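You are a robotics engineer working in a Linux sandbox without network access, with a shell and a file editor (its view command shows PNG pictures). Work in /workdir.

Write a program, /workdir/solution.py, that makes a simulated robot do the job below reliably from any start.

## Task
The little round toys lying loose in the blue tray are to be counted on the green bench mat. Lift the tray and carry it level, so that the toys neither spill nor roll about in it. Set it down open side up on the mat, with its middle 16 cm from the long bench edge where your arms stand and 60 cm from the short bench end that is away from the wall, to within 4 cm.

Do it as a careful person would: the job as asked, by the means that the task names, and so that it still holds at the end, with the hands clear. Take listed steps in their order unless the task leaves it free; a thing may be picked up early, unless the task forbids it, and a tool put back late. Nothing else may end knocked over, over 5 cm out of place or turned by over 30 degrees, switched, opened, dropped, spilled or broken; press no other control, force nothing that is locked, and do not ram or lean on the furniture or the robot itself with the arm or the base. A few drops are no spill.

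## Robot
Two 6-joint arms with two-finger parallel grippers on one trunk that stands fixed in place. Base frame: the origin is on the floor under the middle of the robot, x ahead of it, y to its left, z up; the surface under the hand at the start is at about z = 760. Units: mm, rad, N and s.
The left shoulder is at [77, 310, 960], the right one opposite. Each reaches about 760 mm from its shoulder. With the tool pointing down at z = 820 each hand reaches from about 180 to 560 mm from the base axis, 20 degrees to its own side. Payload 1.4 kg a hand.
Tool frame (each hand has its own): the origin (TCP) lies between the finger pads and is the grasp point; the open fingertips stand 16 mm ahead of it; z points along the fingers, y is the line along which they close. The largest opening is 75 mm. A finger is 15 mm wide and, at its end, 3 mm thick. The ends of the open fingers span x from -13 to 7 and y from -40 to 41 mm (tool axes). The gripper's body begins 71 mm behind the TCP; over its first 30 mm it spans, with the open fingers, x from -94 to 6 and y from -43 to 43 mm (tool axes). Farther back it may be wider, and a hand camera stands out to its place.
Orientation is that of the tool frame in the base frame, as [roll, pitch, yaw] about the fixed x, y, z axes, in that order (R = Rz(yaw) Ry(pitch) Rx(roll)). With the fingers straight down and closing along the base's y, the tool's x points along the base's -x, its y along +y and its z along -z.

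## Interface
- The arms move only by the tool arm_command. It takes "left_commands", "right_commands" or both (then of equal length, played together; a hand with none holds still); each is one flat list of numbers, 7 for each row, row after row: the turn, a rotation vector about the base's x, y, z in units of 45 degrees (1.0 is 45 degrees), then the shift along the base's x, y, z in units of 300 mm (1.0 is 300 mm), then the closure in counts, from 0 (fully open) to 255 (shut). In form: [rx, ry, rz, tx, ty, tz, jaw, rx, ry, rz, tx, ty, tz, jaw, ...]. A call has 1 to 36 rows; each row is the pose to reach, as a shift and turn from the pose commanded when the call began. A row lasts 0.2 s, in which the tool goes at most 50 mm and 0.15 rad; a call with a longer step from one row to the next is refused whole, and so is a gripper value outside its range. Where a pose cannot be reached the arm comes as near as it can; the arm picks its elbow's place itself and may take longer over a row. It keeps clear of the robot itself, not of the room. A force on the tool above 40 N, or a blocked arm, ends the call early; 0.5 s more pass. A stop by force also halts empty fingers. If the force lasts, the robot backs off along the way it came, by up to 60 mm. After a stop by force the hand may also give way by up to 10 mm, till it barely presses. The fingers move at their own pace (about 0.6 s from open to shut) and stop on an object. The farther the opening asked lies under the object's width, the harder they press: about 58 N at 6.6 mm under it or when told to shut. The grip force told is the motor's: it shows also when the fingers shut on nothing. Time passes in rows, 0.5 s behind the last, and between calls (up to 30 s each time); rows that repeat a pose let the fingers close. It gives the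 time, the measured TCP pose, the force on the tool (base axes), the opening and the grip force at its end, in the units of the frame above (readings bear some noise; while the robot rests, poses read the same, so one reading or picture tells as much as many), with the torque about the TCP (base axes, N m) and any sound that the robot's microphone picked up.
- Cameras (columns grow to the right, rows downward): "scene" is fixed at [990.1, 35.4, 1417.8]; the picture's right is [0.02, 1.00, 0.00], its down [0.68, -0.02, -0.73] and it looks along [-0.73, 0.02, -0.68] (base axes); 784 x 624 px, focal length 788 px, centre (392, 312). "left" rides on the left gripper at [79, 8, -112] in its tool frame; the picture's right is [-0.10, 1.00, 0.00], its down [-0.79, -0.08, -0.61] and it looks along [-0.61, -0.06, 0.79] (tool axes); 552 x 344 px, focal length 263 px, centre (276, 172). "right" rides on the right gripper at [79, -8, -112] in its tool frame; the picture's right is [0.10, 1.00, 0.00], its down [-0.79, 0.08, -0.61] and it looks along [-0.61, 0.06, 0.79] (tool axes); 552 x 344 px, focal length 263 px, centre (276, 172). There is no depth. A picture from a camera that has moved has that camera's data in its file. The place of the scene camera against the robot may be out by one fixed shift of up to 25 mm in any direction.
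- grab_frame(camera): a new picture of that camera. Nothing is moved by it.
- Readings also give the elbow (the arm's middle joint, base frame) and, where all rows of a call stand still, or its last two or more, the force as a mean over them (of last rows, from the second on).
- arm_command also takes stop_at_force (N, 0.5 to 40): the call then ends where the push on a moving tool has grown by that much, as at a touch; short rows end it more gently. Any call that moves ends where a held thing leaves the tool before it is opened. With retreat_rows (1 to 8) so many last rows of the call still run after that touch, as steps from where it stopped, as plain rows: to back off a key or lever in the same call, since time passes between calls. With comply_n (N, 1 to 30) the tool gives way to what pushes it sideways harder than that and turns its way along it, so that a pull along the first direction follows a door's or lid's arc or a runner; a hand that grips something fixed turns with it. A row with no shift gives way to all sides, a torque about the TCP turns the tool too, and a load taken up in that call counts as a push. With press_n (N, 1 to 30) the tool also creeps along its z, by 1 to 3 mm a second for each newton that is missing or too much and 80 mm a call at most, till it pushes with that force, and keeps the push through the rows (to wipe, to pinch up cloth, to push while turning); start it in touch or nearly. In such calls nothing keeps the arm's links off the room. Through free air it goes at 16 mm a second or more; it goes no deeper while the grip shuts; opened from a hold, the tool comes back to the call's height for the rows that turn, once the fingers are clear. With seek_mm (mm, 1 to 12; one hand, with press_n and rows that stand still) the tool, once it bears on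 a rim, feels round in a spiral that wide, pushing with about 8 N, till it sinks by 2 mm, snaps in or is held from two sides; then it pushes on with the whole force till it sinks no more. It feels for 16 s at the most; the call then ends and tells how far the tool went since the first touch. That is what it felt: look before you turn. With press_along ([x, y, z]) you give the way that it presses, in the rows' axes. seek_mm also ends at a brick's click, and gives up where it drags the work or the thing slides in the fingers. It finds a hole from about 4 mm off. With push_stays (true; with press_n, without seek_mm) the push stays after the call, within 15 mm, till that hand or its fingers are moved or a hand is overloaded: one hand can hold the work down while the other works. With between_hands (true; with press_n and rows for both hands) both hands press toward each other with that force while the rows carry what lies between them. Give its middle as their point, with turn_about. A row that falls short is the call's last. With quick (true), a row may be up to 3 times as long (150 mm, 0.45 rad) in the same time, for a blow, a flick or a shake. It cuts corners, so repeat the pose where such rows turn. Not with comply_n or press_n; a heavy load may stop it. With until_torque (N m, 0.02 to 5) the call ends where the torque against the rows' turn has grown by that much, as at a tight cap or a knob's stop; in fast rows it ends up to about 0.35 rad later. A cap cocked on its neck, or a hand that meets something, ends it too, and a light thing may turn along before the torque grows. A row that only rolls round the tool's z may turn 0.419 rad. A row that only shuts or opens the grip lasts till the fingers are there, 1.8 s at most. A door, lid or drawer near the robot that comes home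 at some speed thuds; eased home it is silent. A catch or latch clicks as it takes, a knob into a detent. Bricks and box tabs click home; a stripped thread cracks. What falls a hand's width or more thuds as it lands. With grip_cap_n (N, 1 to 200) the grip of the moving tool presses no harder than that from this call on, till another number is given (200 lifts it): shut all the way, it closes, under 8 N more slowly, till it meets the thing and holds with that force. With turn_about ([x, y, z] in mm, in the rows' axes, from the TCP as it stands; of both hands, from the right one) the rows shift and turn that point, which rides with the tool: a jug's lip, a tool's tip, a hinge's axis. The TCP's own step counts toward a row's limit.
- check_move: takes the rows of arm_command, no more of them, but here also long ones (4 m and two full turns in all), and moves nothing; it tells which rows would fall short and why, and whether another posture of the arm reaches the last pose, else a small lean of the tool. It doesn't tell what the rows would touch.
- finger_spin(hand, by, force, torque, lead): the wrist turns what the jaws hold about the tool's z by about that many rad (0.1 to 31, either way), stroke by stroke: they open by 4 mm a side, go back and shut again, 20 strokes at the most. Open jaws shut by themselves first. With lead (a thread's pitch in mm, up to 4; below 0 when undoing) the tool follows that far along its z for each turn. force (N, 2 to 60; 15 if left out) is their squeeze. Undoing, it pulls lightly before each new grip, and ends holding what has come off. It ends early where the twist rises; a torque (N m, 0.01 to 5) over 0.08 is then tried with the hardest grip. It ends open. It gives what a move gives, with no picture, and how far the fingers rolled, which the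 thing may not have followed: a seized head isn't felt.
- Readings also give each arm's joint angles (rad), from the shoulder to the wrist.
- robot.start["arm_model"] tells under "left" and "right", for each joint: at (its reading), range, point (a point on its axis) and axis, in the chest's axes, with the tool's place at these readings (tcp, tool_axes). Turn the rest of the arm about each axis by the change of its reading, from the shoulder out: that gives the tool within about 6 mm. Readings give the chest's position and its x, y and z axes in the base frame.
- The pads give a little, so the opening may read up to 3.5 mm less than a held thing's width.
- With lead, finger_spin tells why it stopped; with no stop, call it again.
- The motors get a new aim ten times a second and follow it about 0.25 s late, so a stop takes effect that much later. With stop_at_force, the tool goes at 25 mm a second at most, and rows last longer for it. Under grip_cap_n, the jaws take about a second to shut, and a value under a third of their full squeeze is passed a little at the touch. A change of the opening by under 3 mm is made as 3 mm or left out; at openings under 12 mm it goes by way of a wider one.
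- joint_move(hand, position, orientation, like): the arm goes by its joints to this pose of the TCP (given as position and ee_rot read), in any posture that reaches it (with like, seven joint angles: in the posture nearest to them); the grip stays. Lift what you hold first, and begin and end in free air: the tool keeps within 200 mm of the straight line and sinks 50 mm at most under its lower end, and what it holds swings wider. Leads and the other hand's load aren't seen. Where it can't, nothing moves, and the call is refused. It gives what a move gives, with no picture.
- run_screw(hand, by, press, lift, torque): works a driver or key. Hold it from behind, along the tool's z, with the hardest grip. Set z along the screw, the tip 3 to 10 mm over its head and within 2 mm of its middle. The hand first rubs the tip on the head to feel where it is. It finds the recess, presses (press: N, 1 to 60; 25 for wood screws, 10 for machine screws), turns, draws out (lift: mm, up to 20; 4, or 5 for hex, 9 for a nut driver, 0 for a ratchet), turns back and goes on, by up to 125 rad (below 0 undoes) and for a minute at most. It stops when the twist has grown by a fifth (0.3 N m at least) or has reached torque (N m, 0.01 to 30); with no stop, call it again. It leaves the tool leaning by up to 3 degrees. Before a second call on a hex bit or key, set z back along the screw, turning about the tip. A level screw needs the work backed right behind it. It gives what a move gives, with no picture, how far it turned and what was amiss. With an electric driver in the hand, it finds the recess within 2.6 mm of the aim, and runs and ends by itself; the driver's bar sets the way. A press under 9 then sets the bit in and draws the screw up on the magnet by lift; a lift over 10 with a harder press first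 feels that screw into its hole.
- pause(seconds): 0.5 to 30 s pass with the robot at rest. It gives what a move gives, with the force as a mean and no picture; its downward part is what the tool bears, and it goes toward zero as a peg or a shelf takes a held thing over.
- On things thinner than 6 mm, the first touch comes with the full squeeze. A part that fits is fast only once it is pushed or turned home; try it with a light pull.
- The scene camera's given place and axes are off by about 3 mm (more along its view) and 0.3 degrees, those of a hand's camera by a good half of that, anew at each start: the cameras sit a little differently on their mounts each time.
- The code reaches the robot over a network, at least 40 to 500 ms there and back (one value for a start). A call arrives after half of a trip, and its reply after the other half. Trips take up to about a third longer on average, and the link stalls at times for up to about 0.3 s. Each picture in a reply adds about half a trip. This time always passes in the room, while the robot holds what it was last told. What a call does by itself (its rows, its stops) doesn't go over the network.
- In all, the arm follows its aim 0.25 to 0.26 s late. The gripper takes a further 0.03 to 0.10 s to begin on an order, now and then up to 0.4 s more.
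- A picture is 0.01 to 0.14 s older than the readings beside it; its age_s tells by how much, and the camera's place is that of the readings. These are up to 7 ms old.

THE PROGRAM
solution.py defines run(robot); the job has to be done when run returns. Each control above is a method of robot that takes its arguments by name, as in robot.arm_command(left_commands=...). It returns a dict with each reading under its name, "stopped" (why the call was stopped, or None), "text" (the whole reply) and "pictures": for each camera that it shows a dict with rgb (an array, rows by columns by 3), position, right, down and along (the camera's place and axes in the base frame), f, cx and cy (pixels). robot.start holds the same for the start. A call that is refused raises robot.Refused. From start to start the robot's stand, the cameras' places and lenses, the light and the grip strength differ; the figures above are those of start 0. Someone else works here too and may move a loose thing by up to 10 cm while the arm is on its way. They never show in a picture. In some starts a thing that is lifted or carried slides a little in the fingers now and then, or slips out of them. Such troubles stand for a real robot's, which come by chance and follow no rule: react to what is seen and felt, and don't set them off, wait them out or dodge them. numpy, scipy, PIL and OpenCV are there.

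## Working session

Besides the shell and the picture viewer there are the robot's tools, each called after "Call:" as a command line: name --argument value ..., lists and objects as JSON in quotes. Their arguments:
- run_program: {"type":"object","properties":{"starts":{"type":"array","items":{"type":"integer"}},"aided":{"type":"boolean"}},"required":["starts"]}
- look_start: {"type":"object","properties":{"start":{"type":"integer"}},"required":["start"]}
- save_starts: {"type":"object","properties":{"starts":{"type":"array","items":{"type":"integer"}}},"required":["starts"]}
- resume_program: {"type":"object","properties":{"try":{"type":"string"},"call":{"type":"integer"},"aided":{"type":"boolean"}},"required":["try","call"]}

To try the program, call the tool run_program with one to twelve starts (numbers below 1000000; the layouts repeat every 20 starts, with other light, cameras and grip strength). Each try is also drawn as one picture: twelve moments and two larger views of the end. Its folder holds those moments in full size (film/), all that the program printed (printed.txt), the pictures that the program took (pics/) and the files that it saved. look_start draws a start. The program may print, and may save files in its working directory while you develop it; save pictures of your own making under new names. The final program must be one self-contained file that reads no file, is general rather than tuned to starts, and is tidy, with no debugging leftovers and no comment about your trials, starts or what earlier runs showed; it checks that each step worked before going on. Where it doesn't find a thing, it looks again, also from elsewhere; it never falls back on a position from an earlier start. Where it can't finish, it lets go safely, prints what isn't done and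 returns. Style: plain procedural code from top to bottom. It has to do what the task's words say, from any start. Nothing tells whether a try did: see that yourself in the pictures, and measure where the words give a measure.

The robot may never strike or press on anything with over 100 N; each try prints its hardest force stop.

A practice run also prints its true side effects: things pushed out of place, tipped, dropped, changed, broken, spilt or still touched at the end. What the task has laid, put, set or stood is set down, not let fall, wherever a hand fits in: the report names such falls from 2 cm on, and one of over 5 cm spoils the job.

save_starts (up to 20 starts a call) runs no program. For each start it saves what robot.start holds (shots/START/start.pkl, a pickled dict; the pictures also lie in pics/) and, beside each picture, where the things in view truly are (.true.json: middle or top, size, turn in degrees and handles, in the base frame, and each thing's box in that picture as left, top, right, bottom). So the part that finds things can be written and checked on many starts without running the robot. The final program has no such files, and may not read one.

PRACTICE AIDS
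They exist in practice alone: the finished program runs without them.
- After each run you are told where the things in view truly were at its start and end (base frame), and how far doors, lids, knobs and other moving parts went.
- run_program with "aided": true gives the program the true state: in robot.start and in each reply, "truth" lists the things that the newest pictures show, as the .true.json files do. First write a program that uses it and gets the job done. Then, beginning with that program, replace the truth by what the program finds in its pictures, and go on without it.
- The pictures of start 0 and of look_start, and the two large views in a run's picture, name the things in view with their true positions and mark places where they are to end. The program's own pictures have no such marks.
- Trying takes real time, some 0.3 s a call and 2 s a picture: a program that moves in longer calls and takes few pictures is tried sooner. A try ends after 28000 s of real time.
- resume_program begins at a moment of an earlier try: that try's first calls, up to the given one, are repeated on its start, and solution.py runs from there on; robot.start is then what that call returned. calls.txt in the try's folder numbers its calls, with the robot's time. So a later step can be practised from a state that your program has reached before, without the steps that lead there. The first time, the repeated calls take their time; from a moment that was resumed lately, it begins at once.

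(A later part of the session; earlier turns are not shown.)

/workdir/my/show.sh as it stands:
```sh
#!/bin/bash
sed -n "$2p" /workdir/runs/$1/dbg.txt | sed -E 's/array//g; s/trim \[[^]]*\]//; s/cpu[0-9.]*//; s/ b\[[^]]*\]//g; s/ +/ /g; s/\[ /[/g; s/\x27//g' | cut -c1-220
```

Call:
run_program --starts '[7,11,3,12,13,14,15,16,17,18]' --aided true

```text
start 7: the program ran to its end; ended at 115 s after 71 calls; force stops 0; side effects: none; picture: runs/010_start7/film.png
truly, at the start (base frame, mm): parts tray middle [566.0, 170.0, 785.0], turned -45.0 degrees; bench top [523.0, -240.0, 760.0], turned -135.0 degrees; light pen plug middle [274.0, -272.0, 767.0], turned -45.0 degrees; television plug middle [605.0, -143.0, 857.0], turned -123.0 degrees; light pen middle [234.0, -368.0, 767.0], turned -135.0 degrees; power meter middle [624.0, -113.0, 809.0], turned -123.0 degrees; meter reset key middle [644.0, -118.0, 840.0], slid to -0.0 (shut 0.0, open 1.0); phono plug middle [418.0, -389.0, 765.0], turned 74.0 degrees; television mains cord middle [329.0, -431.0, 791.0]; meter mode key middle [657.0, -98.0, 840.0], slid to -0.0 (shut 0.0, open 1.0); console reset button middle [508.0, -402.0, 831.0], slid to -0.0 (shut 0.0, open 3.0); console power switch middle [540.0, -403.0, 832.0], slid to 12.0 (shut 0.0, open 12.0); power adapter middle [673.0, -31.0, 811.0], turned -123.0 degrees; gamepad plug middle [627.0, -296.0, 791.0], turned 179.0 degrees; toy blob middle [580.0, 127.0, 777.0], turned -135.0 degrees; power board middle [685.0, -19.0, 777.0], turned -123.0 degrees
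truly, at the end (base frame, mm): parts tray middle [308.0, -85.0, 785.0], turned -85.0 degrees; bench top [523.0, -240.0, 760.0], turned -135.0 degrees; toy blob middle [324.0, -44.0, 777.0], turned -175.0 degrees; toy blob middle [291.0, -127.0, 777.0], turned -175.0 degrees; light pen plug middle [274.0, -272.0, 767.0], turned -45.0 degrees; light pen middle [234.0, -368.0, 767.0], turned -135.0 degrees; television mains cord middle [329.0, -431.0, 791.0]; television remote power key middle [280.0, -479.0, 779.0], slid to -0.0 (shut 0.0, open 1.0); television remote one key middle [271.0, -490.0, 779.0], slid to -0.0 (shut 0.0, open 1.0); television remote source key middle [303.0, -492.0, 779.0], slid to -0.0 (shut 0.0, open 1.0); television remote two key middle [284.0, -498.0, 779.0], slid to -0.0 (shut 0.0, open 1.0); television remote four key middle [264.0, -502.0, 779.0], slid to -0.0 (shut 0.0, open 1.0); phono plug middle [418.0, -389.0, 765.0], turned 74.0 degrees; television remote five key middle [277.0, -510.0, 779.0], slid to -0.0 (shut 0.0, open 1.0); television remote three key middle [297.0, -506.0, 779.0], slid to -0.0 (shut 0.0, open 1.0); television remote seven key middle [257.0, -514.0, 779.0], slid to -0.0 (shut 0.0, open 1.0)
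truly, parts that move: meter reset key slides from 0 (shut) to 1 (open) mm: -0 at the start, -0 to -0 on the way, -0 at the end; meter mode key slides from 0 (shut) to 1 (open) mm: -0 at the start, -0 to -0 on the way, -0 at the end; console reset button slides from 0 (shut) to 3 (open) mm: -0 at the start, -0 to -0 on the way, -0 at the end; console power switch slides from 0 (shut) to 12 (open) mm: 12 at the start, 12 to 12 on the way, 12 at the end; television up key slides from 0 (shut) to 2 (open) mm: -0 at the start, -0 to -0 on the way, -0 at the end; television remote aspect key slides from 0 (shut) to 1 (open) mm: -0 at the start, -0 to -0 on the way, -0 at the end; television remote left key slides from 0 (shut) to 1 (open) mm: -0 at the start, -0 to -0 on the way, -0 at the end; television remote quieter key slides from 0 (shut) to 1 (open) mm: -0 at the start, -0 to -0 on the way, -0 at the end
Done: the tray stands 13 mm from its place and the hands are clear.

start 11: the program ran to its end; ended at 120 s after 71 calls; force stops 0; side effects: none; picture: runs/010_start11/film.png
truly, at the start (base frame, mm): parts tray middle [566.0, 170.0, 785.0], turned -45.0 degrees; bench top [523.0, -240.0, 760.0], turned -135.0 degrees; light pen plug middle [274.0, -272.0, 767.0], turned -45.0 degrees; television plug middle [605.0, -143.0, 857.0], turned -123.0 degrees; light pen middle [234.0, -368.0, 767.0], turned -135.0 degrees; power meter middle [624.0, -112.0, 809.0], turned -123.0 degrees; meter reset key middle [644.0, -118.0, 840.0], slid to -0.0 (shut 0.0, open 1.0); phono plug middle [418.0, -389.0, 765.0], turned 74.0 degrees; television mains cord middle [329.0, -430.0, 791.0]; meter mode key middle [657.0, -98.0, 840.0], slid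 to -0.0 (shut 0.0, open 1.0); console reset button middle [508.0, -402.0, 831.0], slid to -0.0 (shut 0.0, open 3.0); console power switch middle [540.0, -403.0, 832.0], slid to 12.0 (shut 0.0, open 12.0); power adapter middle [673.0, -31.0, 811.0], turned -123.0 degrees; toy blob middle [580.0, 127.0, 777.0], turned -135.0 degrees; gamepad plug middle [627.0, -296.0, 791.0], turned 179.0 degrees; toy blob middle [552.0, 212.0, 777.0], turned -135.0 degrees
truly, at the end (base frame, mm): parts tray middle [302.0, -87.0, 785.0], turned -85.0 degrees; bench top [523.0, -240.0, 760.0], turned -135.0 degrees; toy blob middle [318.0, -46.0, 777.0], turned -175.0 degrees; toy blob middle [286.0, -129.0, 777.0], turned -175.0 degrees; light pen plug middle [274.0, -272.0, 767.0], turned -45.0 degrees; light pen middle [234.0, -368.0, 767.0], turned -135.0 degrees; television mains cord middle [329.0, -430.0, 791.0]; phono plug middle [418.0, -389.0, 765.0], turned 74.0 degrees; light pen cord middle [100.0, -464.0, 763.0]; console reset button middle [508.0, -402.0, 831.0], slid to -0.0 (shut 0.0, open 3.0); television remote middle [258.0, -541.0, 769.0], turned -31.0 degrees; console power switch middle [540.0, -403.0, 832.0], slid to 12.0 (shut 0.0, open 12.0); black lead middle [406.0, -500.0, 762.0]; television plug middle [605.0, -143.0, 857.0], turned -123.0 degrees; game cartridge middle [580.0, -441.0, 828.0], turned 179.0 degrees
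truly, parts that move: meter reset key slides from 0 (shut) to 1 (open) mm: -0 at the start, -0 to -0 on the way, -0 at the end; meter mode key slides from 0 (shut) to 1 (open) mm: -0 at the start, -0 to -0 on the way, -0 at the end; console reset button slides from 0 (shut) to 3 (open) mm: -0 at the start, -0 to -0 on the way, -0 at the end; console power switch slides from 0 (shut) to 12 (open) mm: 12 at the start, 12 to 12 on the way, 12 at the end; television up key slides from 0 (shut) to 2 (open) mm: -0 at the start, -0 to -0 on the way, -0 at the end; television remote aspect key slides from 0 (shut) to 1 (open) mm: -0 at the start, -0 to -0 on the way, -0 at the end; television remote left key slides from 0 (shut) to 1 (open) mm: -0 at the start, -0 to -0 on the way, -0 at the end; television remote quieter key slides from 0 (shut) to 1 (open) mm: -0 at the start, -0 to -0 on the way, -0 at the end
Done: the tray stands 7 mm from its place and the hands are clear.

start 3: the program ran to its end; ended at 144 s after 102 calls; force stops 0; side effects: none; picture: runs/010_start3/film.png
truly, at the start (base frame, mm): parts tray middle [636.0, 99.0, 785.0], turned -45.0 degrees; bench top [594.0, -311.0, 760.0], turned -135.0 degrees; light pen plug middle [344.0, -343.0, 767.0], turned -45.0 degrees; toy blob middle [622.0, 141.0, 777.0], turned -135.0 degrees; light pen middle [305.0, -439.0, 767.0], turned -135.0 degrees; toy blob middle [651.0, 57.0, 777.0], turned -135.0 degrees; television mains cord middle [400.0, -501.0, 791.0]; television plug middle [675.0, -214.0, 857.0], turned -123.0 degrees; phono plug middle [489.0, -460.0, 765.0], turned 74.0 degrees
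truly, at the end (base frame, mm): parts tray middle [367.0, -162.0, 785.0], turned -49.0 degrees; bench top [594.0, -311.0, 760.0], turned -135.0 degrees; toy blob middle [361.0, -125.0, 777.0], turned -139.0 degrees; light pen plug middle [344.0, -343.0, 767.0], turned -45.0 degrees; toy blob middle [393.0, -213.0, 777.0], turned -139.0 degrees; light pen middle [305.0, -439.0, 767.0], turned -135.0 degrees; television mains cord middle [400.0, -501.0, 791.0]; light pen cord middle [171.0, -535.0, 763.0]; television remote one key middle [342.0, -561.0, 779.0], slid to -0.0 (shut 0.0, open 1.0); television remote source key middle [373.0, -563.0, 779.0], slid to -0.0 (shut 0.0, open 1.0); phono plug middle [489.0, -460.0, 765.0], turned 74.0 degrees; television remote six key middle [360.0, -589.0, 779.0], slid to -0.0 (shut 0.0, open 1.0); console reset button middle [579.0, -473.0, 831.0], slid to -0.0 (shut 0.0, open 3.0); television remote middle [329.0, -612.0, 769.0], turned -31.0 degrees; television plug middle [675.0, -214.0, 857.0], turned -123.0 degrees; television remote right key middle [327.0, -643.0, 779.0], slid to -0.0 (shut 0.0, open 1.0)
truly, parts that move: meter reset key slides from 0 (shut) to 1 (open) mm: -0 at the start, -0 to -0 on the way, -0 at the end; meter mode key slides from 0 (shut) to 1 (open) mm: -0 at the start, -0 to -0 on the way, -0 at the end; television remote one key slides from 0 (shut) to 1 (open) mm: -0 at the start, -0 to -0 on the way, -0 at the end; television remote source key slides from 0 (shut) to 1 (open) mm: -0 at the start, -0 to -0 on the way, -0 at the end; television remote six key slides from 0 (shut) to 1 (open) mm: -0 at the start, -0 to -0 on the way, -0 at the end; television remote right key slides from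 0 (shut) to 1 (open) mm: -0 at the start, -0 to -0 on the way, -0 at the end; television remote louder key slides from 0 (shut) to 1 (open) mm: -0 at the start, -0 to -0 on the way, -0 at the end; console reset button slides from 0 (shut) to 3 (open) mm: -0 at the start, -0 to -0 on the way, -0 at the end
The carry is broken off for a new grip.
Done: the tray stands 3 mm from its place and the hands are clear.

start 12: the program ran to its end; ended at 152 s after 97 calls; force stops 0; side effects: none; picture: runs/010_start12/film.png
truly, at the start (base frame, mm): parts tray middle [601.0, 134.0, 785.0], turned -45.0 degrees; bench top [559.0, -276.0, 760.0], turned -135.0 degrees; light pen plug middle [309.0, -308.0, 767.0], turned -45.0 degrees; toy blob middle [587.0, 177.0, 777.0], turned -135.0 degrees; light pen middle [269.0, -404.0, 767.0], turned -135.0 degrees; television plug middle [640.0, -179.0, 857.0], turned -123.0 degrees; toy blob middle [615.0, 92.0, 777.0], turned -135.0 degrees; power meter middle [660.0, -148.0, 809.0], turned -123.0 degrees; television mains cord middle [364.0, -466.0, 791.0]; phono plug middle [453.0, -425.0, 765.0], turned 74.0 degrees; meter reset key middle [680.0, -153.0, 840.0], slid to -0.0 (shut 0.0, open 1.0); meter mode key middle [693.0, -133.0, 840.0], slid to -0.0 (shut 0.0, open 1.0); console reset button middle [544.0, -437.0, 831.0], slid to -0.0 (shut 0.0, open 3.0); console power switch middle [576.0, -438.0, 832.0], slid to 12.0 (shut 0.0, open 12.0); television remote power key middle [316.0, -514.0, 779.0], slid to -0.0 (shut 0.0, open 1.0)
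truly, at the end (base frame, mm): parts tray middle [333.0, -125.0, 785.0], turned -51.0 degrees; bench top [559.0, -276.0, 760.0], turned -135.0 degrees; toy blob middle [335.0, -100.0, 777.0], turned -141.0 degrees; light pen plug middle [309.0, -308.0, 767.0], turned -45.0 degrees; toy blob middle [347.0, -175.0, 777.0], turned -141.0 degrees; light pen middle [269.0, -404.0, 767.0], turned -135.0 degrees; television mains cord middle [364.0, -466.0, 791.0]; television remote power key middle [316.0, -514.0, 779.0], slid to -0.0 (shut 0.0, open 1.0); television remote one key middle [306.0, -526.0, 779.0], slid to -0.0 (shut 0.0, open 1.0); light pen cord middle [136.0, -499.0, 763.0]; television remote four key middle [299.0, -538.0, 779.0], slid to -0.0 (shut 0.0, open 1.0); television remote two key middle [319.0, -533.0, 779.0], slid to -0.0 (shut 0.0, open 1.0); television remote source key middle [338.0, -527.0, 779.0], slid to -0.0 (shut 0.0, open 1.0); phono plug middle [453.0, -425.0, 765.0], turned 74.0 degrees; television remote seven key middle [292.0, -550.0, 779.0], slid to -0.0 (shut 0.0, open 1.0); television remote five key middle [312.0, -545.0, 779.0], slid to -0.0 (shut 0.0, open 1.0)
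truly, parts that move: meter reset key slides from 0 (shut) to 1 (open) mm: -0 at the start, -0 to -0 on the way, -0 at the end; meter mode key slides from 0 (shut) to 1 (open) mm: -0 at the start, -0 to -0 on the way, -0 at the end; console reset button slides from 0 (shut) to 3 (open) mm: -0 at the start, -0 to -0 on the way, -0 at the end; console power switch slides from 0 (shut) to 12 (open) mm: 12 at the start, 12 to 12 on the way, 12 at the end; television remote power key slides from 0 (shut) to 1 (open) mm: -0 at the start, -0 to -0 on the way, -0 at the end; television remote one key slides from 0 (shut) to 1 (open) mm: -0 at the start, -0 to -0 on the way, -0 at the end; television remote source key slides from 0 (shut) to 1 (open) mm: -0 at the start, -0 to -0 on the way, -0 at the end; television remote two key slides from 0 (shut) to 1 (open) mm: -0 at the start, -0 to -0 on the way, -0 at the end
The tray slipped out of the fingers.
Done: the tray stands 3 mm from its place and the hands are clear.

start 13: the program ran to its end; ended at 104 s after 71 calls; force stops 0; side effects: none; picture: runs/010_start13/film.png
truly, at the start (base frame, mm): parts tray middle [601.0, 134.0, 785.0], turned -45.0 degrees; bench top [559.0, -276.0, 760.0], turned -135.0 degrees; light pen plug middle [309.0, -308.0, 767.0], turned -45.0 degrees; television plug middle [640.0, -179.0, 857.0], turned -123.0 degrees; light pen middle [269.0, -404.0, 767.0], turned -135.0 degrees; power meter middle [660.0, -148.0, 809.0], turned -123.0 degrees; meter reset key middle [680.0, -153.0, 840.0], slid to -0.0 (shut 0.0, open 1.0); meter mode key middle [693.0, -133.0, 840.0], slid to -0.0 (shut 0.0, open 1.0); toy blob middle [615.0, 92.0, 777.0], turned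 -135.0 degrees; phono plug middle [453.0, -425.0, 765.0], turned 74.0 degrees; television mains cord middle [364.0, -466.0, 791.0]; power adapter middle [708.0, -67.0, 811.0], turned -123.0 degrees; console reset button middle [544.0, -437.0, 831.0], slid to -0.0 (shut 0.0, open 3.0); toy blob middle [587.0, 177.0, 777.0], turned -135.0 degrees; console power switch middle [576.0, -438.0, 832.0], slid to 12.0 (shut 0.0, open 12.0); power board middle [721.0, -54.0, 777.0], turned -123.0 degrees
truly, at the end (base frame, mm): parts tray middle [329.0, -126.0, 785.0], turned -49.0 degrees; bench top [559.0, -276.0, 760.0], turned -135.0 degrees; toy blob middle [318.0, -82.0, 777.0], turned -139.0 degrees; toy blob middle [340.0, -169.0, 777.0], turned -139.0 degrees; light pen plug middle [309.0, -308.0, 767.0], turned -45.0 degrees; light pen middle [269.0, -404.0, 767.0], turned -135.0 degrees; television mains cord middle [364.0, -466.0, 791.0]; light pen cord middle [136.0, -499.0, 763.0]; phono plug middle [453.0, -425.0, 765.0], turned 74.0 degrees; console reset button middle [544.0, -437.0, 831.0], slid to -0.0 (shut 0.0, open 3.0); television remote middle [293.0, -576.0, 769.0], turned -31.0 degrees; console power switch middle [576.0, -438.0, 832.0], slid to 12.0 (shut 0.0, open 12.0); black lead middle [441.0, -536.0, 762.0]; television plug middle [640.0, -179.0, 857.0], turned -123.0 degrees
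truly, parts that move: meter reset key slides from 0 (shut) to 1 (open) mm: -0 at the start, -0 to -0 on the way, -0 at the end; meter mode key slides from 0 (shut) to 1 (open) mm: -0 at the start, -0 to -0 on the way, -0 at the end; console reset button slides from 0 (shut) to 3 (open) mm: -0 at the start, -0 to -0 on the way, -0 at the end; console power switch slides from 0 (shut) to 12 (open) mm: 12 at the start, 12 to 12 on the way, 12 at the end; television volume up key slides from 0 (shut) to 2 (open) mm: -0 at the start, -0 to -0 on the way, -0 at the end; television down key slides from 0 (shut) to 2 (open) mm: -0 at the start, -0 to -0 on the way, -0 at the end; television remote aspect key slides from 0 (shut) to 1 (open) mm: -0 at the start, -0 to -0 on the way, -0 at the end; television remote left key slides from 0 (shut) to 1 (open) mm: -0 at the start, -0 to -0 on the way, -0 at the end
Done: the tray stands 3 mm from its place and the hands are clear.

start 14: the program ran to its end; ended at 129 s after 72 calls; force stops 0; side effects: none; picture: runs/010_start14/film.png
truly, at the start (base frame, mm): parts tray middle [601.0, 134.0, 785.0], turned -45.0 degrees; bench top [559.0, -276.0, 760.0], turned -135.0 degrees; light pen plug middle [309.0, -308.0, 767.0], turned -45.0 degrees; television plug middle [640.0, -179.0, 857.0], turned -123.0 degrees; light pen middle [269.0, -404.0, 767.0], turned -135.0 degrees; phono plug middle [453.0, -425.0, 765.0], turned 74.0 degrees; television mains cord middle [364.0, -466.0, 791.0]; power meter middle [660.0, -148.0, 809.0], turned -123.0 degrees; toy blob middle [587.0, 177.0, 777.0], turned -135.0 degrees; console reset button middle [544.0, -437.0, 831.0], slid to -0.0 (shut 0.0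, open 3.0); meter reset key middle [680.0, -153.0, 840.0], slid to -0.0 (shut 0.0, open 1.0); console power switch middle [576.0, -438.0, 832.0], slid to 12.0 (shut 0.0, open 12.0); meter mode key middle [693.0, -133.0, 840.0], slid to -0.0 (shut 0.0, open 1.0); toy blob middle [615.0, 92.0, 777.0], turned -135.0 degrees; gamepad plug middle [663.0, -331.0, 791.0], turned 179.0 degrees; power adapter middle [708.0, -67.0, 811.0], turned -123.0 degrees
truly, at the end (base frame, mm): parts tray middle [327.0, -128.0, 785.0], turned -53.0 degrees; bench top [559.0, -276.0, 760.0], turned -135.0 degrees; toy blob middle [319.0, -84.0, 777.0], turned -143.0 degrees; toy blob middle [335.0, -171.0, 777.0], turned -142.0 degrees; light pen plug middle [309.0, -308.0, 767.0], turned -45.0 degrees; light pen middle [269.0, -404.0, 767.0], turned -135.0 degrees; television mains cord middle [364.0, -466.0, 791.0]; light pen cord middle [136.0, -499.0, 763.0]; phono plug middle [453.0, -425.0, 765.0], turned 74.0 degrees; console reset button middle [544.0, -437.0, 831.0], slid to -0.0 (shut 0.0, open 3.0); console power switch middle [576.0, -438.0, 832.0], slid to 12.0 (shut 0.0, open 12.0); black lead middle [441.0, -536.0, 762.0]; television plug middle [640.0, -179.0, 857.0], turned -123.0 degrees
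truly, parts that move: console reset button slides from 0 (shut) to 3 (open) mm: -0 at the start, -0 to -0 on the way, -0 at the end; meter reset key slides from 0 (shut) to 1 (open) mm: -0 at the start, -0 to -0 on the way, -0 at the end; console power switch slides from 0 (shut) to 12 (open) mm: 12 at the start, 12 to 12 on the way, 12 at the end; meter mode key slides from 0 (shut) to 1 (open) mm: -0 at the start, -0 to -0 on the way, -0 at the end; television volume up key slides from 0 (shut) to 2 (open) mm: -0 at the start, -0 to -0 on the way, -0 at the end; television remote aspect key slides from 0 (shut) to 1 (open) mm: -0 at the start, -0 to -0 on the way, -0 at the end; television down key slides from 0 (shut) to 2 (open) mm: -0 at the start, -0 to -0 on the way, -0 at the end; television remote seven key slides from 0 (shut) to 1 (open) mm: -0 at the start, -0 to -0 on the way, -0 at the end
Done: the tray stands 1 mm from its place and the hands are clear.

start 15: the program ran to its end; ended at 130 s after 71 calls; force stops 0; side effects: none; picture: runs/010_start15/film.png
truly, at the start (base frame, mm): parts tray middle [601.0, 134.0, 785.0], turned -45.0 degrees; bench top [559.0, -276.0, 760.0], turned -135.0 degrees; light pen plug middle [309.0, -308.0, 767.0], turned -45.0 degrees; light pen middle [270.0, -404.0, 767.0], turned -135.0 degrees; television plug middle [640.0, -178.0, 857.0], turned -123.0 degrees; toy blob middle [587.0, 177.0, 777.0], turned -135.0 degrees; television mains cord middle [364.0, -466.0, 791.0]; phono plug middle [453.0, -425.0, 765.0], turned 74.0 degrees; power meter middle [660.0, -148.0, 809.0], turned -123.0 degrees; toy blob middle [615.0, 92.0, 777.0], turned -135.0 degrees; meter reset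 key middle [680.0, -153.0, 840.0], slid to -0.0 (shut 0.0, open 1.0); console reset button middle [544.0, -437.0, 831.0], slid to -0.0 (shut 0.0, open 3.0); meter mode key middle [693.0, -133.0, 840.0], slid to -0.0 (shut 0.0, open 1.0); console power switch middle [576.0, -438.0, 832.0], slid to 12.0 (shut 0.0, open 12.0); light pen cord middle [136.0, -499.0, 763.0]; power adapter middle [708.0, -66.0, 811.0], turned -123.0 degrees
truly, at the end (base frame, mm): parts tray middle [331.0, -125.0, 785.0], turned -49.0 degrees; bench top [559.0, -276.0, 760.0], turned -135.0 degrees; toy blob middle [320.0, -82.0, 777.0], turned -139.0 degrees; toy blob middle [341.0, -167.0, 777.0], turned -139.0 degrees; light pen plug middle [309.0, -308.0, 767.0], turned -45.0 degrees; light pen middle [270.0, -404.0, 767.0], turned -135.0 degrees; television mains cord middle [364.0, -466.0, 791.0]; light pen cord middle [136.0, -499.0, 763.0]; phono plug middle [453.0, -425.0, 765.0], turned 74.0 degrees; console reset button middle [544.0, -437.0, 831.0], slid to -0.0 (shut 0.0, open 3.0); television remote middle [294.0, -576.0, 769.0], turned -31.0 degrees; console power switch middle [576.0, -438.0, 832.0], slid to 12.0 (shut 0.0, open 12.0); black lead middle [441.0, -536.0, 762.0]; television plug middle [640.0, -178.0, 857.0], turned -123.0 degrees
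truly, parts that move: meter reset key slides from 0 (shut) to 1 (open) mm: -0 at the start, -0 to -0 on the way, -0 at the end; console reset button slides from 0 (shut) to 3 (open) mm: -0 at the start, -0 to -0 on the way, -0 at the end; meter mode key slides from 0 (shut) to 1 (open) mm: -0 at the start, -0 to -0 on the way, -0 at the end; console power switch slides from 0 (shut) to 12 (open) mm: 12 at the start, 12 to 12 on the way, 12 at the end; television volume up key slides from 0 (shut) to 2 (open) mm: -0 at the start, -0 to -0 on the way, -0 at the end; television down key slides from 0 (shut) to 2 (open) mm: -0 at the start, -0 to -0 on the way, -0 at the end; television remote aspect key slides from 0 (shut) to 1 (open) mm: -0 at the start, -0 to -0 on the way, -0 at the end; television remote seven key slides from 0 (shut) to 1 (open) mm: -0 at the start, -0 to -0 on the way, -0 at the end
Done: the tray stands 1 mm from its place and the hands are clear.

start 16: the program ran to its end; ended at 113 s after 73 calls; force stops 0; side effects: none; picture: runs/010_start16/film.png
truly, at the start (base frame, mm): parts tray middle [601.0, 134.0, 785.0], turned -45.0 degrees; bench top [559.0, -276.0, 760.0], turned -135.0 degrees; light pen plug middle [309.0, -308.0, 767.0], turned -45.0 degrees; light pen middle [270.0, -404.0, 767.0], turned -135.0 degrees; television plug middle [640.0, -178.0, 857.0], turned -123.0 degrees; television mains cord middle [364.0, -466.0, 791.0]; power meter middle [660.0, -148.0, 809.0], turned -123.0 degrees; phono plug middle [453.0, -425.0, 765.0], turned 74.0 degrees; meter reset key middle [680.0, -153.0, 840.0], slid to -0.0 (shut 0.0, open 1.0); meter mode key middle [693.0, -133.0, 840.0], slid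 to -0.0 (shut 0.0, open 1.0); console reset button middle [544.0, -437.0, 831.0], slid to -0.0 (shut 0.0, open 3.0); toy blob middle [615.0, 92.0, 777.0], turned -135.0 degrees; console power switch middle [576.0, -438.0, 832.0], slid to 12.0 (shut 0.0, open 12.0); power adapter middle [708.0, -66.0, 811.0], turned -123.0 degrees; gamepad plug middle [663.0, -331.0, 791.0], turned 179.0 degrees
truly, at the end (base frame, mm): parts tray middle [335.0, -122.0, 785.0], turned -49.0 degrees; bench top [559.0, -276.0, 760.0], turned -135.0 degrees; toy blob middle [324.0, -78.0, 777.0], turned -139.0 degrees; toy blob middle [346.0, -164.0, 777.0], turned -139.0 degrees; light pen plug middle [309.0, -308.0, 767.0], turned -45.0 degrees; light pen middle [270.0, -404.0, 767.0], turned -135.0 degrees; television mains cord middle [364.0, -466.0, 791.0]; light pen cord middle [136.0, -499.0, 763.0]; phono plug middle [453.0, -425.0, 765.0], turned 74.0 degrees; console reset button middle [544.0, -437.0, 831.0], slid to -0.0 (shut 0.0, open 3.0); television remote middle [294.0, -576.0, 769.0], turned -31.0 degrees; console power switch middle [576.0, -438.0, 832.0], slid to 12.0 (shut 0.0, open 12.0); black lead middle [441.0, -536.0, 762.0]; television plug middle [640.0, -178.0, 857.0], turned -123.0 degrees
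truly, parts that move: meter reset key slides from 0 (shut) to 1 (open) mm: -0 at the start, -0 to -0 on the way, -0 at the end; meter mode key slides from 0 (shut) to 1 (open) mm: -0 at the start, -0 to -0 on the way, -0 at the end; console reset button slides from 0 (shut) to 3 (open) mm: -0 at the start, -0 to -0 on the way, -0 at the end; console power switch slides from 0 (shut) to 12 (open) mm: 12 at the start, 12 to 12 on the way, 12 at the end; television down key slides from 0 (shut) to 2 (open) mm: -0 at the start, -0 to -0 on the way, -0 at the end; television up key slides from 0 (shut) to 2 (open) mm: -0 at the start, -0 to -0 on the way, -0 at the end; television remote aspect key slides from 0 (shut) to 1 (open) mm: -0 at the start, -0 to -0 on the way, -0 at the end; television remote left key slides from 0 (shut) to 1 (open) mm: -0 at the start, -0 to -0 on the way, -0 at the end
Done: the tray stands 2 mm from its place and the hands are clear.

start 17: the program ran to its end; ended at 219 s after 130 calls; force stops 0; side effects: none; picture: runs/010_start17/film.png
truly, at the start (base frame, mm): parts tray middle [601.0, 134.0, 785.0], turned -45.0 degrees; bench top [559.0, -276.0, 760.0], turned -135.0 degrees; light pen plug middle [309.0, -308.0, 767.0], turned -45.0 degrees; light pen middle [270.0, -404.0, 767.0], turned -135.0 degrees; television plug middle [640.0, -178.0, 857.0], turned -123.0 degrees; television mains cord middle [364.0, -466.0, 791.0]; power meter middle [660.0, -148.0, 809.0], turned -123.0 degrees; phono plug middle [453.0, -425.0, 765.0], turned 74.0 degrees; meter reset key middle [680.0, -153.0, 840.0], slid to -0.0 (shut 0.0, open 1.0); meter mode key middle [693.0, -133.0, 840.0], slid to -0.0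 (shut 0.0, open 1.0); console reset button middle [544.0, -437.0, 831.0], slid to -0.0 (shut 0.0, open 3.0); toy blob middle [615.0, 92.0, 777.0], turned -135.0 degrees; console power switch middle [576.0, -438.0, 832.0], slid to 12.0 (shut 0.0, open 12.0); power adapter middle [708.0, -66.0, 811.0], turned -123.0 degrees; gamepad plug middle [663.0, -331.0, 791.0], turned 179.0 degrees
truly, at the end (base frame, mm): parts tray middle [329.0, -127.0, 785.0], turned -49.0 degrees; bench top [559.0, -276.0, 760.0], turned -135.0 degrees; toy blob middle [326.0, -96.0, 777.0], turned -146.0 degrees; toy blob middle [338.0, -169.0, 777.0], turned -139.0 degrees; light pen plug middle [309.0, -308.0, 767.0], turned -45.0 degrees; light pen middle [270.0, -404.0, 767.0], turned -135.0 degrees; television mains cord middle [364.0, -466.0, 791.0]; light pen cord middle [136.0, -499.0, 763.0]; phono plug middle [453.0, -425.0, 765.0], turned 74.0 degrees; console reset button middle [544.0, -437.0, 831.0], slid to -0.0 (shut 0.0, open 3.0); television remote middle [294.0, -576.0, 769.0], turned -31.0 degrees; black lead middle [441.0, -536.0, 762.0]; console power switch middle [576.0, -438.0, 832.0], slid to 12.0 (shut 0.0, open 12.0); television plug middle [640.0, -178.0, 857.0], turned -123.0 degrees
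truly, parts that move: meter reset key slides from 0 (shut) to 1 (open) mm: -0 at the start, -0 to -0 on the way, -0 at the end; meter mode key slides from 0 (shut) to 1 (open) mm: -0 at the start, -0 to -0 on the way, -0 at the end; console reset button slides from 0 (shut) to 3 (open) mm: -0 at the start, -0 to -0 on the way, -0 at the end; console power switch slides from 0 (shut) to 12 (open) mm: 12 at the start, 12 to 12 on the way, 12 at the end; television volume up key slides from 0 (shut) to 2 (open) mm: -0 at the start, -0 to -0 on the way, -0 at the end; television down key slides from 0 (shut) to 2 (open) mm: -0 at the start, -0 to -0 on the way, -0 at the end; television remote aspect key slides from 0 (shut) to 1 (open) mm: -0 at the start, -0 to -0 on the way, -0 at the end; television up key slides from 0 (shut) to 2 (open) mm: -0 at the start, -0 to -0 on the way, -0 at the end
The carry is broken off for a new grip.
The carry is broken off for a new grip.
Done: the tray stands 2 mm from its place and the hands are clear.

start 18: the program ran to its end; ended at 146 s after 101 calls; force stops 0; side effects: none; picture: runs/010_start18/film.png
truly, at the start (base frame, mm): parts tray middle [601.0, 134.0, 785.0], turned -45.0 degrees; light pen plug middle [309.0, -308.0, 767.0], turned -45.0 degrees; light pen middle [270.0, -404.0, 767.0], turned -135.0 degrees; power meter middle [660.0, -148.0, 809.0], turned -123.0 degrees; television mains cord middle [364.0, -466.0, 791.0]; phono plug middle [453.0, -425.0, 765.0], turned 74.0 degrees; console reset button middle [544.0, -437.0, 831.0], slid to -0.0 (shut 0.0, open 3.0); toy blob middle [615.0, 92.0, 777.0], turned -135.0 degrees; power adapter middle [708.0, -66.0, 811.0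], turned -123.0 degrees; console power switch middle [576.0, -438.0, 832.0], slid to 12.0 (shut 0.0, open 12.0)
truly, at the end (base frame, mm): parts tray middle [329.0, -128.0, 785.0], turned -52.0 degrees; bench top [559.0, -276.0, 760.0], turned -135.0 degrees; toy blob middle [320.0, -86.0, 777.0], turned -142.0 degrees; light pen plug middle [309.0, -308.0, 767.0], turned -45.0 degrees; toy blob middle [337.0, -172.0, 777.0], turned -142.0 degrees; light pen middle [270.0, -404.0, 767.0], turned -135.0 degrees; television mains cord middle [364.0, -466.0, 791.0]; light pen cord middle [136.0, -499.0, 763.0]; phono plug middle [453.0, -425.0, 765.0], turned 74.0 degrees; television remote middle [294.0, -576.0, 769.0], turned -31.0 degrees; console reset button middle [544.0, -437.0, 831.0], slid to -0.0 (shut 0.0, open 3.0); black lead middle [441.0, -536.0, 762.0]; console power switch middle [576.0, -438.0, 832.0], slid to 12.0 (shut 0.0, open 12.0); television plug middle [640.0, -178.0, 857.0], turned -123.0 degrees
truly, parts that move: console reset button slides from 0 (shut) to 3 (open) mm: -0 at the start, -0 to -0 on the way, -0 at the end; console power switch slides from 0 (shut) to 12 (open) mm: 12 at the start, 12 to 12 on the way, 12 at the end; meter reset key slides from 0 (shut) to 1 (open) mm: -0 at the start, -0 to -0 on the way, -0 at the end; meter mode key slides from 0 (shut) to 1 (open) mm: -0 at the start, -0 to -0 on the way, -0 at the end; television volume up key slides from 0 (shut) to 2 (open) mm: -0 at the start, -0 to -0 on the way, -0 at the end; television remote aspect key slides from 0 (shut) to 1 (open) mm: -0 at the start, -0 to -0 on the way, -0 at the end; television remote left key slides from 0 (shut) to 1 (open) mm: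 -0 at the start, -0 to -0 on the way, -0 at the end; television down key slides from 0 (shut) to 2 (open) mm: -0 at the start, -0 to -0 on the way, -0 at the end
The tray slipped out of the fingers.
Done: the tray stands 2 mm from its place and the hands are clear.
```

```bash
cd /workdir && python3 my/summ.py 010
```

```text
010_start3 calls 103 err 6 yaw -49.0 maxtilt 3.0 maxlift 35.0 plans 2 out [] slides [(45, 28.3)] toymoves [(45, 17, 1)] moved [] None 0
010_start7 calls 72 err 19 yaw -85.0 maxtilt 2.0 maxlift 35.0 plans 1 out [] slides [] toymoves [] moved [] None 0
010_start11 calls 72 err 13 yaw -85.0 maxtilt 2.0 maxlift 35.0 plans 1 out [] slides [] toymoves [] moved [] None 0
010_start12 calls 98 err 8 yaw -51.0 maxtilt 2.0 maxlift 36.0 plans 2 out [46] slides [(43, 11.3), (71, 10.4)] toymoves [(51, 20, 0)] moved [] None 0
010_start13 calls 72 err 4 yaw -49.0 maxtilt 2.0 maxlift 33.0 plans 1 out [] slides [] toymoves [] moved [] None 0
010_start14 calls 73 err 2 yaw -53.0 maxtilt 1.0 maxlift 32.0 plans 1 out [] slides [] toymoves [] moved [] None 0
010_start15 calls 72 err 6 yaw -49.0 maxtilt 1.0 maxlift 31.0 plans 1 out [] slides [(51, 4.8)] toymoves [] moved [] None 0
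010_start16 calls 74 err 11 yaw -49.0 maxtilt 1.0 maxlift 34.0 plans 1 out [] slides [] toymoves [] moved [] None 0
010_start17 calls 131 err 4 yaw -49.0 maxtilt 2.0 maxlift 35.0 plans 3 out [] slides [(50, 38.5), (80, 35.1)] toymoves [(50, 12, 1)] moved [] None 0
010_start18 calls 102 err 4 yaw -52.0 maxtilt 2.0 maxlift 35.0 plans 2 out [50] slides [] toymoves [(55, 4, 0)] moved [] None 0
```

```bash
cd /workdir && grep -n "plan\|look" runs/010_start3/dbg.txt | cut -c1-60 | sed -n 1,60p | tr '\n' ';' | cut -c1-1500; echo; sed -n 14,48p runs/010_start3/dbg.txt | sed -E 's/array//g; s/trim \[[^]]*\]//; s/cpu[0-9.]*//; s/ +/ /g; s/\[ /[/g; s/\x27//g' | cut -c1-260
```

```text
1:1 look scene ['tray', 'edge'] 58 dcost 2.1 tray [624.4 101;2:3 look right ['tray', 'edge'] 58 dcost 7.3 tray [633.   96;3:5 look right ['tray', 'edge'] 58 dcost 4.1 tray [633.9  95;4:7 look right ['tray', 'edge'] 58 dcost 2.6 tray [634.3  94;5:9 look left ['tray', 'edge'] 58 dcost 2.8 tray [633.5  97.;6:11 look left ['tray', 'edge'] 58 dcost 5.1 tray [633.5  97;7:13 look left ['tray', 'edge'] 58 dcost 5.8 tray [633.3  97;8:16 look right ['end'] None dcost 0.2 tray [633.2  97.5 760;9:18 look right ['end'] None dcost 0.5 tray [633.2  97.5 760;10:20 look right ['end'] None dcost 0.0 tray [633.2  97.5 76;11:23 look left ['tray'] 58 dcost 2.1 tray [633.4  97.6 760.;12:25 look right ['edge'] None dcost 0.3 tray [633.4  97.6 7;13:27 look right ['tray', 'edge'] 58 dcost 4.5 tray [633.5  ;14:plan cpu0.3 grip [ 0.  82.8 25. ] head 45 lean 18 place [;15:29 look left ['tray', 'edge'] 61 dcost 11.4 tray [632.4  ;17:31 look left ['tray', 'edge'] 64 dcost 6.6 tray [635.3  9;19:33 look left ['tray', 'edge'] 67 dcost 5.4 tray [634.8  9;33:51 look left ['tray'] 70 dcost 3.7 tray [635.3  94.  760.;34:53 look right ['edge']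 None dcost 0.2 tray [635.3  94.  7;35:55 look right ['tray', 'edge'] 70 dcost 7.1 tray [635.3  ;36:plan cpu0.4 grip [ 0.  82.8 25. ] head 45 lean 18 place [;37:57 look left ['tray', 'edge'] 73 dcost 2.2 tray [634.1  9;39:59 look left ['tray', 'edge'] 76 dcost 5.4 tray [636.6  9;41:61 look left ['tray', 'edge'] 79 dcost 3.4 tray [636.5  9;78:102 look left ['tray'] 82 dcost 8

plan grip [0. 82.8 25. ] head 45 lean 18 place [361.8 -163.2 760.1 41.1 0. ] shift [0. 0. 0.] room 23 toycells 216
29 look left [tray, edge] 61 dcost 11.4 tray [632.4 94.3 760.3 44.9 0. ] goal [362.4 -163.5 760.3] h135.0 T[636, 99, 785]y-45 tilt0 [760, 810] b[622, 141, 777] b[651, 57, 777]
30 glide t56.4 True [573.9 152.9 847.3] err [-0.1 0.1 0.1] [0. -1.1 -0.4] gap 74.9 F [-7.3, 1.4, -0.8]
31 look left [tray, edge] 64 dcost 6.6 tray [635.3 97.2 760.5 44.9 0. ] goal [362.6 -163.7 760.5] h135.0 T[636, 99, 785]y-45 tilt0 [760, 810] b[622, 141, 777] b[651, 57, 777]
32 glide t58.0 True [576.9 155.8 830.5] err [0.2 1. 0.1] [-3.4 1.6 -8.7] gap 22.1 F [4.7, -3.1, 0.3]
33 look left [tray, edge] 67 dcost 5.4 tray [634.8 97.1 760.6 44.9 0. ] goal [362.8 -163.8 760.6] h135.0 T[636, 99, 785]y-45 tilt0 [760, 810] b[622, 141, 777] b[651, 57, 777]
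34 glide t59.4 True [576.4 155.8 830.6] err [-0.1 -0.1 -0. ] [0.8 -0.3 0.2] gap 22.1 F [1.7, -0.9, -0.1]
35 glide t61.4 True [576.4 155.8 805.6] err [-0. 0.1 -0. ] [-0.7 0.3 -2.2] gap 22.1 F [5.2, -2.3, 0.3]
36 glide t63.2 True [576.4 155.8 785.6] err [-0.2 -0.6 0.1] [2.6 -0.4 5.3] gap 22.1 F [-0.8, 0.4, 2.1]
37 inhand (([0.1, 0. , 0.3]), ([-1.3, -0.9, 0.9]), ([636.2, 97.2, 760.2, 44.6, 0. ])) T[636, 99, 785]y-45 tilt0 [760, 810] b[622, 141, 777] b[651, 57, 777]
39 inhand (([0.1, -0.2, -0.4]), ([1.3, -1. , -1.6]), ([635.7, 95.8, 760.5, 44.9, 0.2])) T[637, 99, 785]y-45 tilt0 [760, 810] b[622, 141, 777] b[651, 56, 777]
40 glide t66.1 True [578.6 155.5 793.6] err [0.2 0.5 0.1] [-1.4 1.5 -2.5] gap 3.6 F [-8.7, 2.8, -1.1]
41 inhand (([0.1, -0. , 0.1]), ([-0.3, -0. , -0.4]), ([634.2, 97.5, 761.4, 44.9, 0.5])) T[636, 99, 786]y-45 tilt0 [760, 812] b[621, 142, 778] b[649, 57, 778]
42 glide t67.6 True [578.5 155.4 807.2] err [0.6 1.4 -0.1] [-5.4 2. -5.5] gap 3.6 F [4.8, -1.9, -1.9]
43 inhand (([0. , 0. , 0.1]), ([-0.1, 0.1, -0.1]), ([629.3, 98. , 770.8, 44.8, 1.5])) T[631, 100, 794]y-45 tilt1 [765, 822] b[617, 143, 786] b[645, 58, 785]
44 glide t69.2 True [578.6 155.3 824.1] err [0.2 -0. -0.3] [-0. 0.3 -1.5] gap 3.3 F [7.6, -2.2, -0.6]
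45 inhand (([-0.5, 0.2, -0.2]), ([8. , 0.5, 28.3]), ([636.1, 97.5, 763.5, 44.9, 0.5])) T[637, 100, 787]y-45 tilt1 [760, 814] b[628, 136, 780] b[666, 51, 778]
46 glide t71.0 True [577.8 154.3 815.4] err [-0.1 -0.1 0.1] [0.6 -0.6 2.7] gap 3.3 F [10.2, -2.9, 0.7]
48 glide t75.0 True [580.1 153.2 890. ] err [-0.3 -0.3 -0.3] [-6. 3.3 -6.4] gap 22.4 F [-4.8, 1.2, -1.6]
51 look left [tray] 70 dcost 3.7 tray [635.3 94. 760.6 44.7 0. ] goal [362.8 -163.8 760.6] h135.0 T[638, 99, 785]y-45 tilt0 [760, 810] b[629, 135, 777] b[667, 50, 777]
53 look right [edge] None dcost 0.2 tray [635.3 94. 760.6 44.7 0. ] goal [362.9 -163.8 760.6] h135.0 T[638, 99, 785]y-45 tilt0 [760, 810] b[629, 135, 777] b[667, 50, 777]
55 look right [tray, edge] 70 dcost 7.1 tray [635.3 95.5 760.6 44.9 0. ] goal [363. -163.6 760.6] h135.0 T[638, 99, 785]y-45 tilt0 [760, 810] b[629, 135, 777] b[667, 50, 777]
plan grip [0. 82.8 25. ] head 45 lean 18 place [363. -163.6 760.6 40.9 0. ] shift [0. 0. 0.] room 24 toycells 228
57 look left [tray, edge] 73 dcost 2.2 tray [634.1 94.9 760.7 44.9 0. ] goal [363.1 -163.7 760.7] h135.0 T[638, 99, 785]y-45 tilt0 [760, 810] b[629, 135, 777] b[667, 50, 777]
58 glide t92.1 True [575.7 153.6 847.7] err [0. -0.5 0.2] [-0.3 -0.5 0.1] gap 74.6 F [-7.5, 2.1, -1.2]
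59 look left [tray, edge] 76 dcost 5.4 tray [636.6 97.4 760.7 44.8 0. ] goal [363.2 -163.8 760.7] h135.0 T[638, 99, 785]y-45 tilt0 [760, 810] b[629, 135, 777] b[667, 50, 777]
60 glide t93.8 True [578.3 156.2 830.7] err [0.2 1.4 0.1] [-3.1 1.1 -10.3] gap 22.4 F [1.6, -1.8, 0.6]
61 look left [tray, edge] 79 dcost 3.4 tray [636.5 97.5 760.8 44.8 0. ] goal [363.2 -163.8 760.8] h135.0 T[638, 99, 785]y-45 tilt0 [760, 810] b[629, 135, 777] b[667, 50, 777]
62 glide t95.3 True [578.1 156.2 830.8] err [0.2 1.2 -0.3] [-2.5 0.1 -8.6] gap 22.4 F [1.5, -0.3, -1.3]
63 glide t96.5 True [578.1 156.2 830.8] err [-0.1 0.3 -0.2] [0.7 0.2 -2.4] gap 22.4 F [4.9, -2.1, -0.2]
64 glide t98.5 True [578.1 156.2 805.8] err [-0.5 -0.9 -0.1] [2. -0.1 7.3] gap 22.4 F [7.0, -2.7, 0.0]
65 glide t99.6 True [578.1 156.2 805.8] err [-0.3 -0.8 -0.2] [1. -0.6 7.2] gap 22.4 F [0.7, 0.4, -0.3]
66 glide t100.9 True [578.1 156.2 805.8] err [-0.5 -0.9 0.1] [2.3 -0.3 8.3] gap 22.4 F [2.5, -1.4, 1.4]
67 glide t102.7 True [578.1 156.2 785.8] err [0.1 0.4 -0.1] [-0.3 -0.9 -1. ] gap 22.4 F [-0.8, 1.0, 1.1]
68 inhand (([0. , -0.2, 0.1]), ([1.9, -1. , -0.1]), ([635.8, 95.5, 760.3, 44.7, 0.2])) T[638, 99, 785]y-45 tilt0 [760, 810] b[629, 135, 777] b[667, 50, 777]
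```

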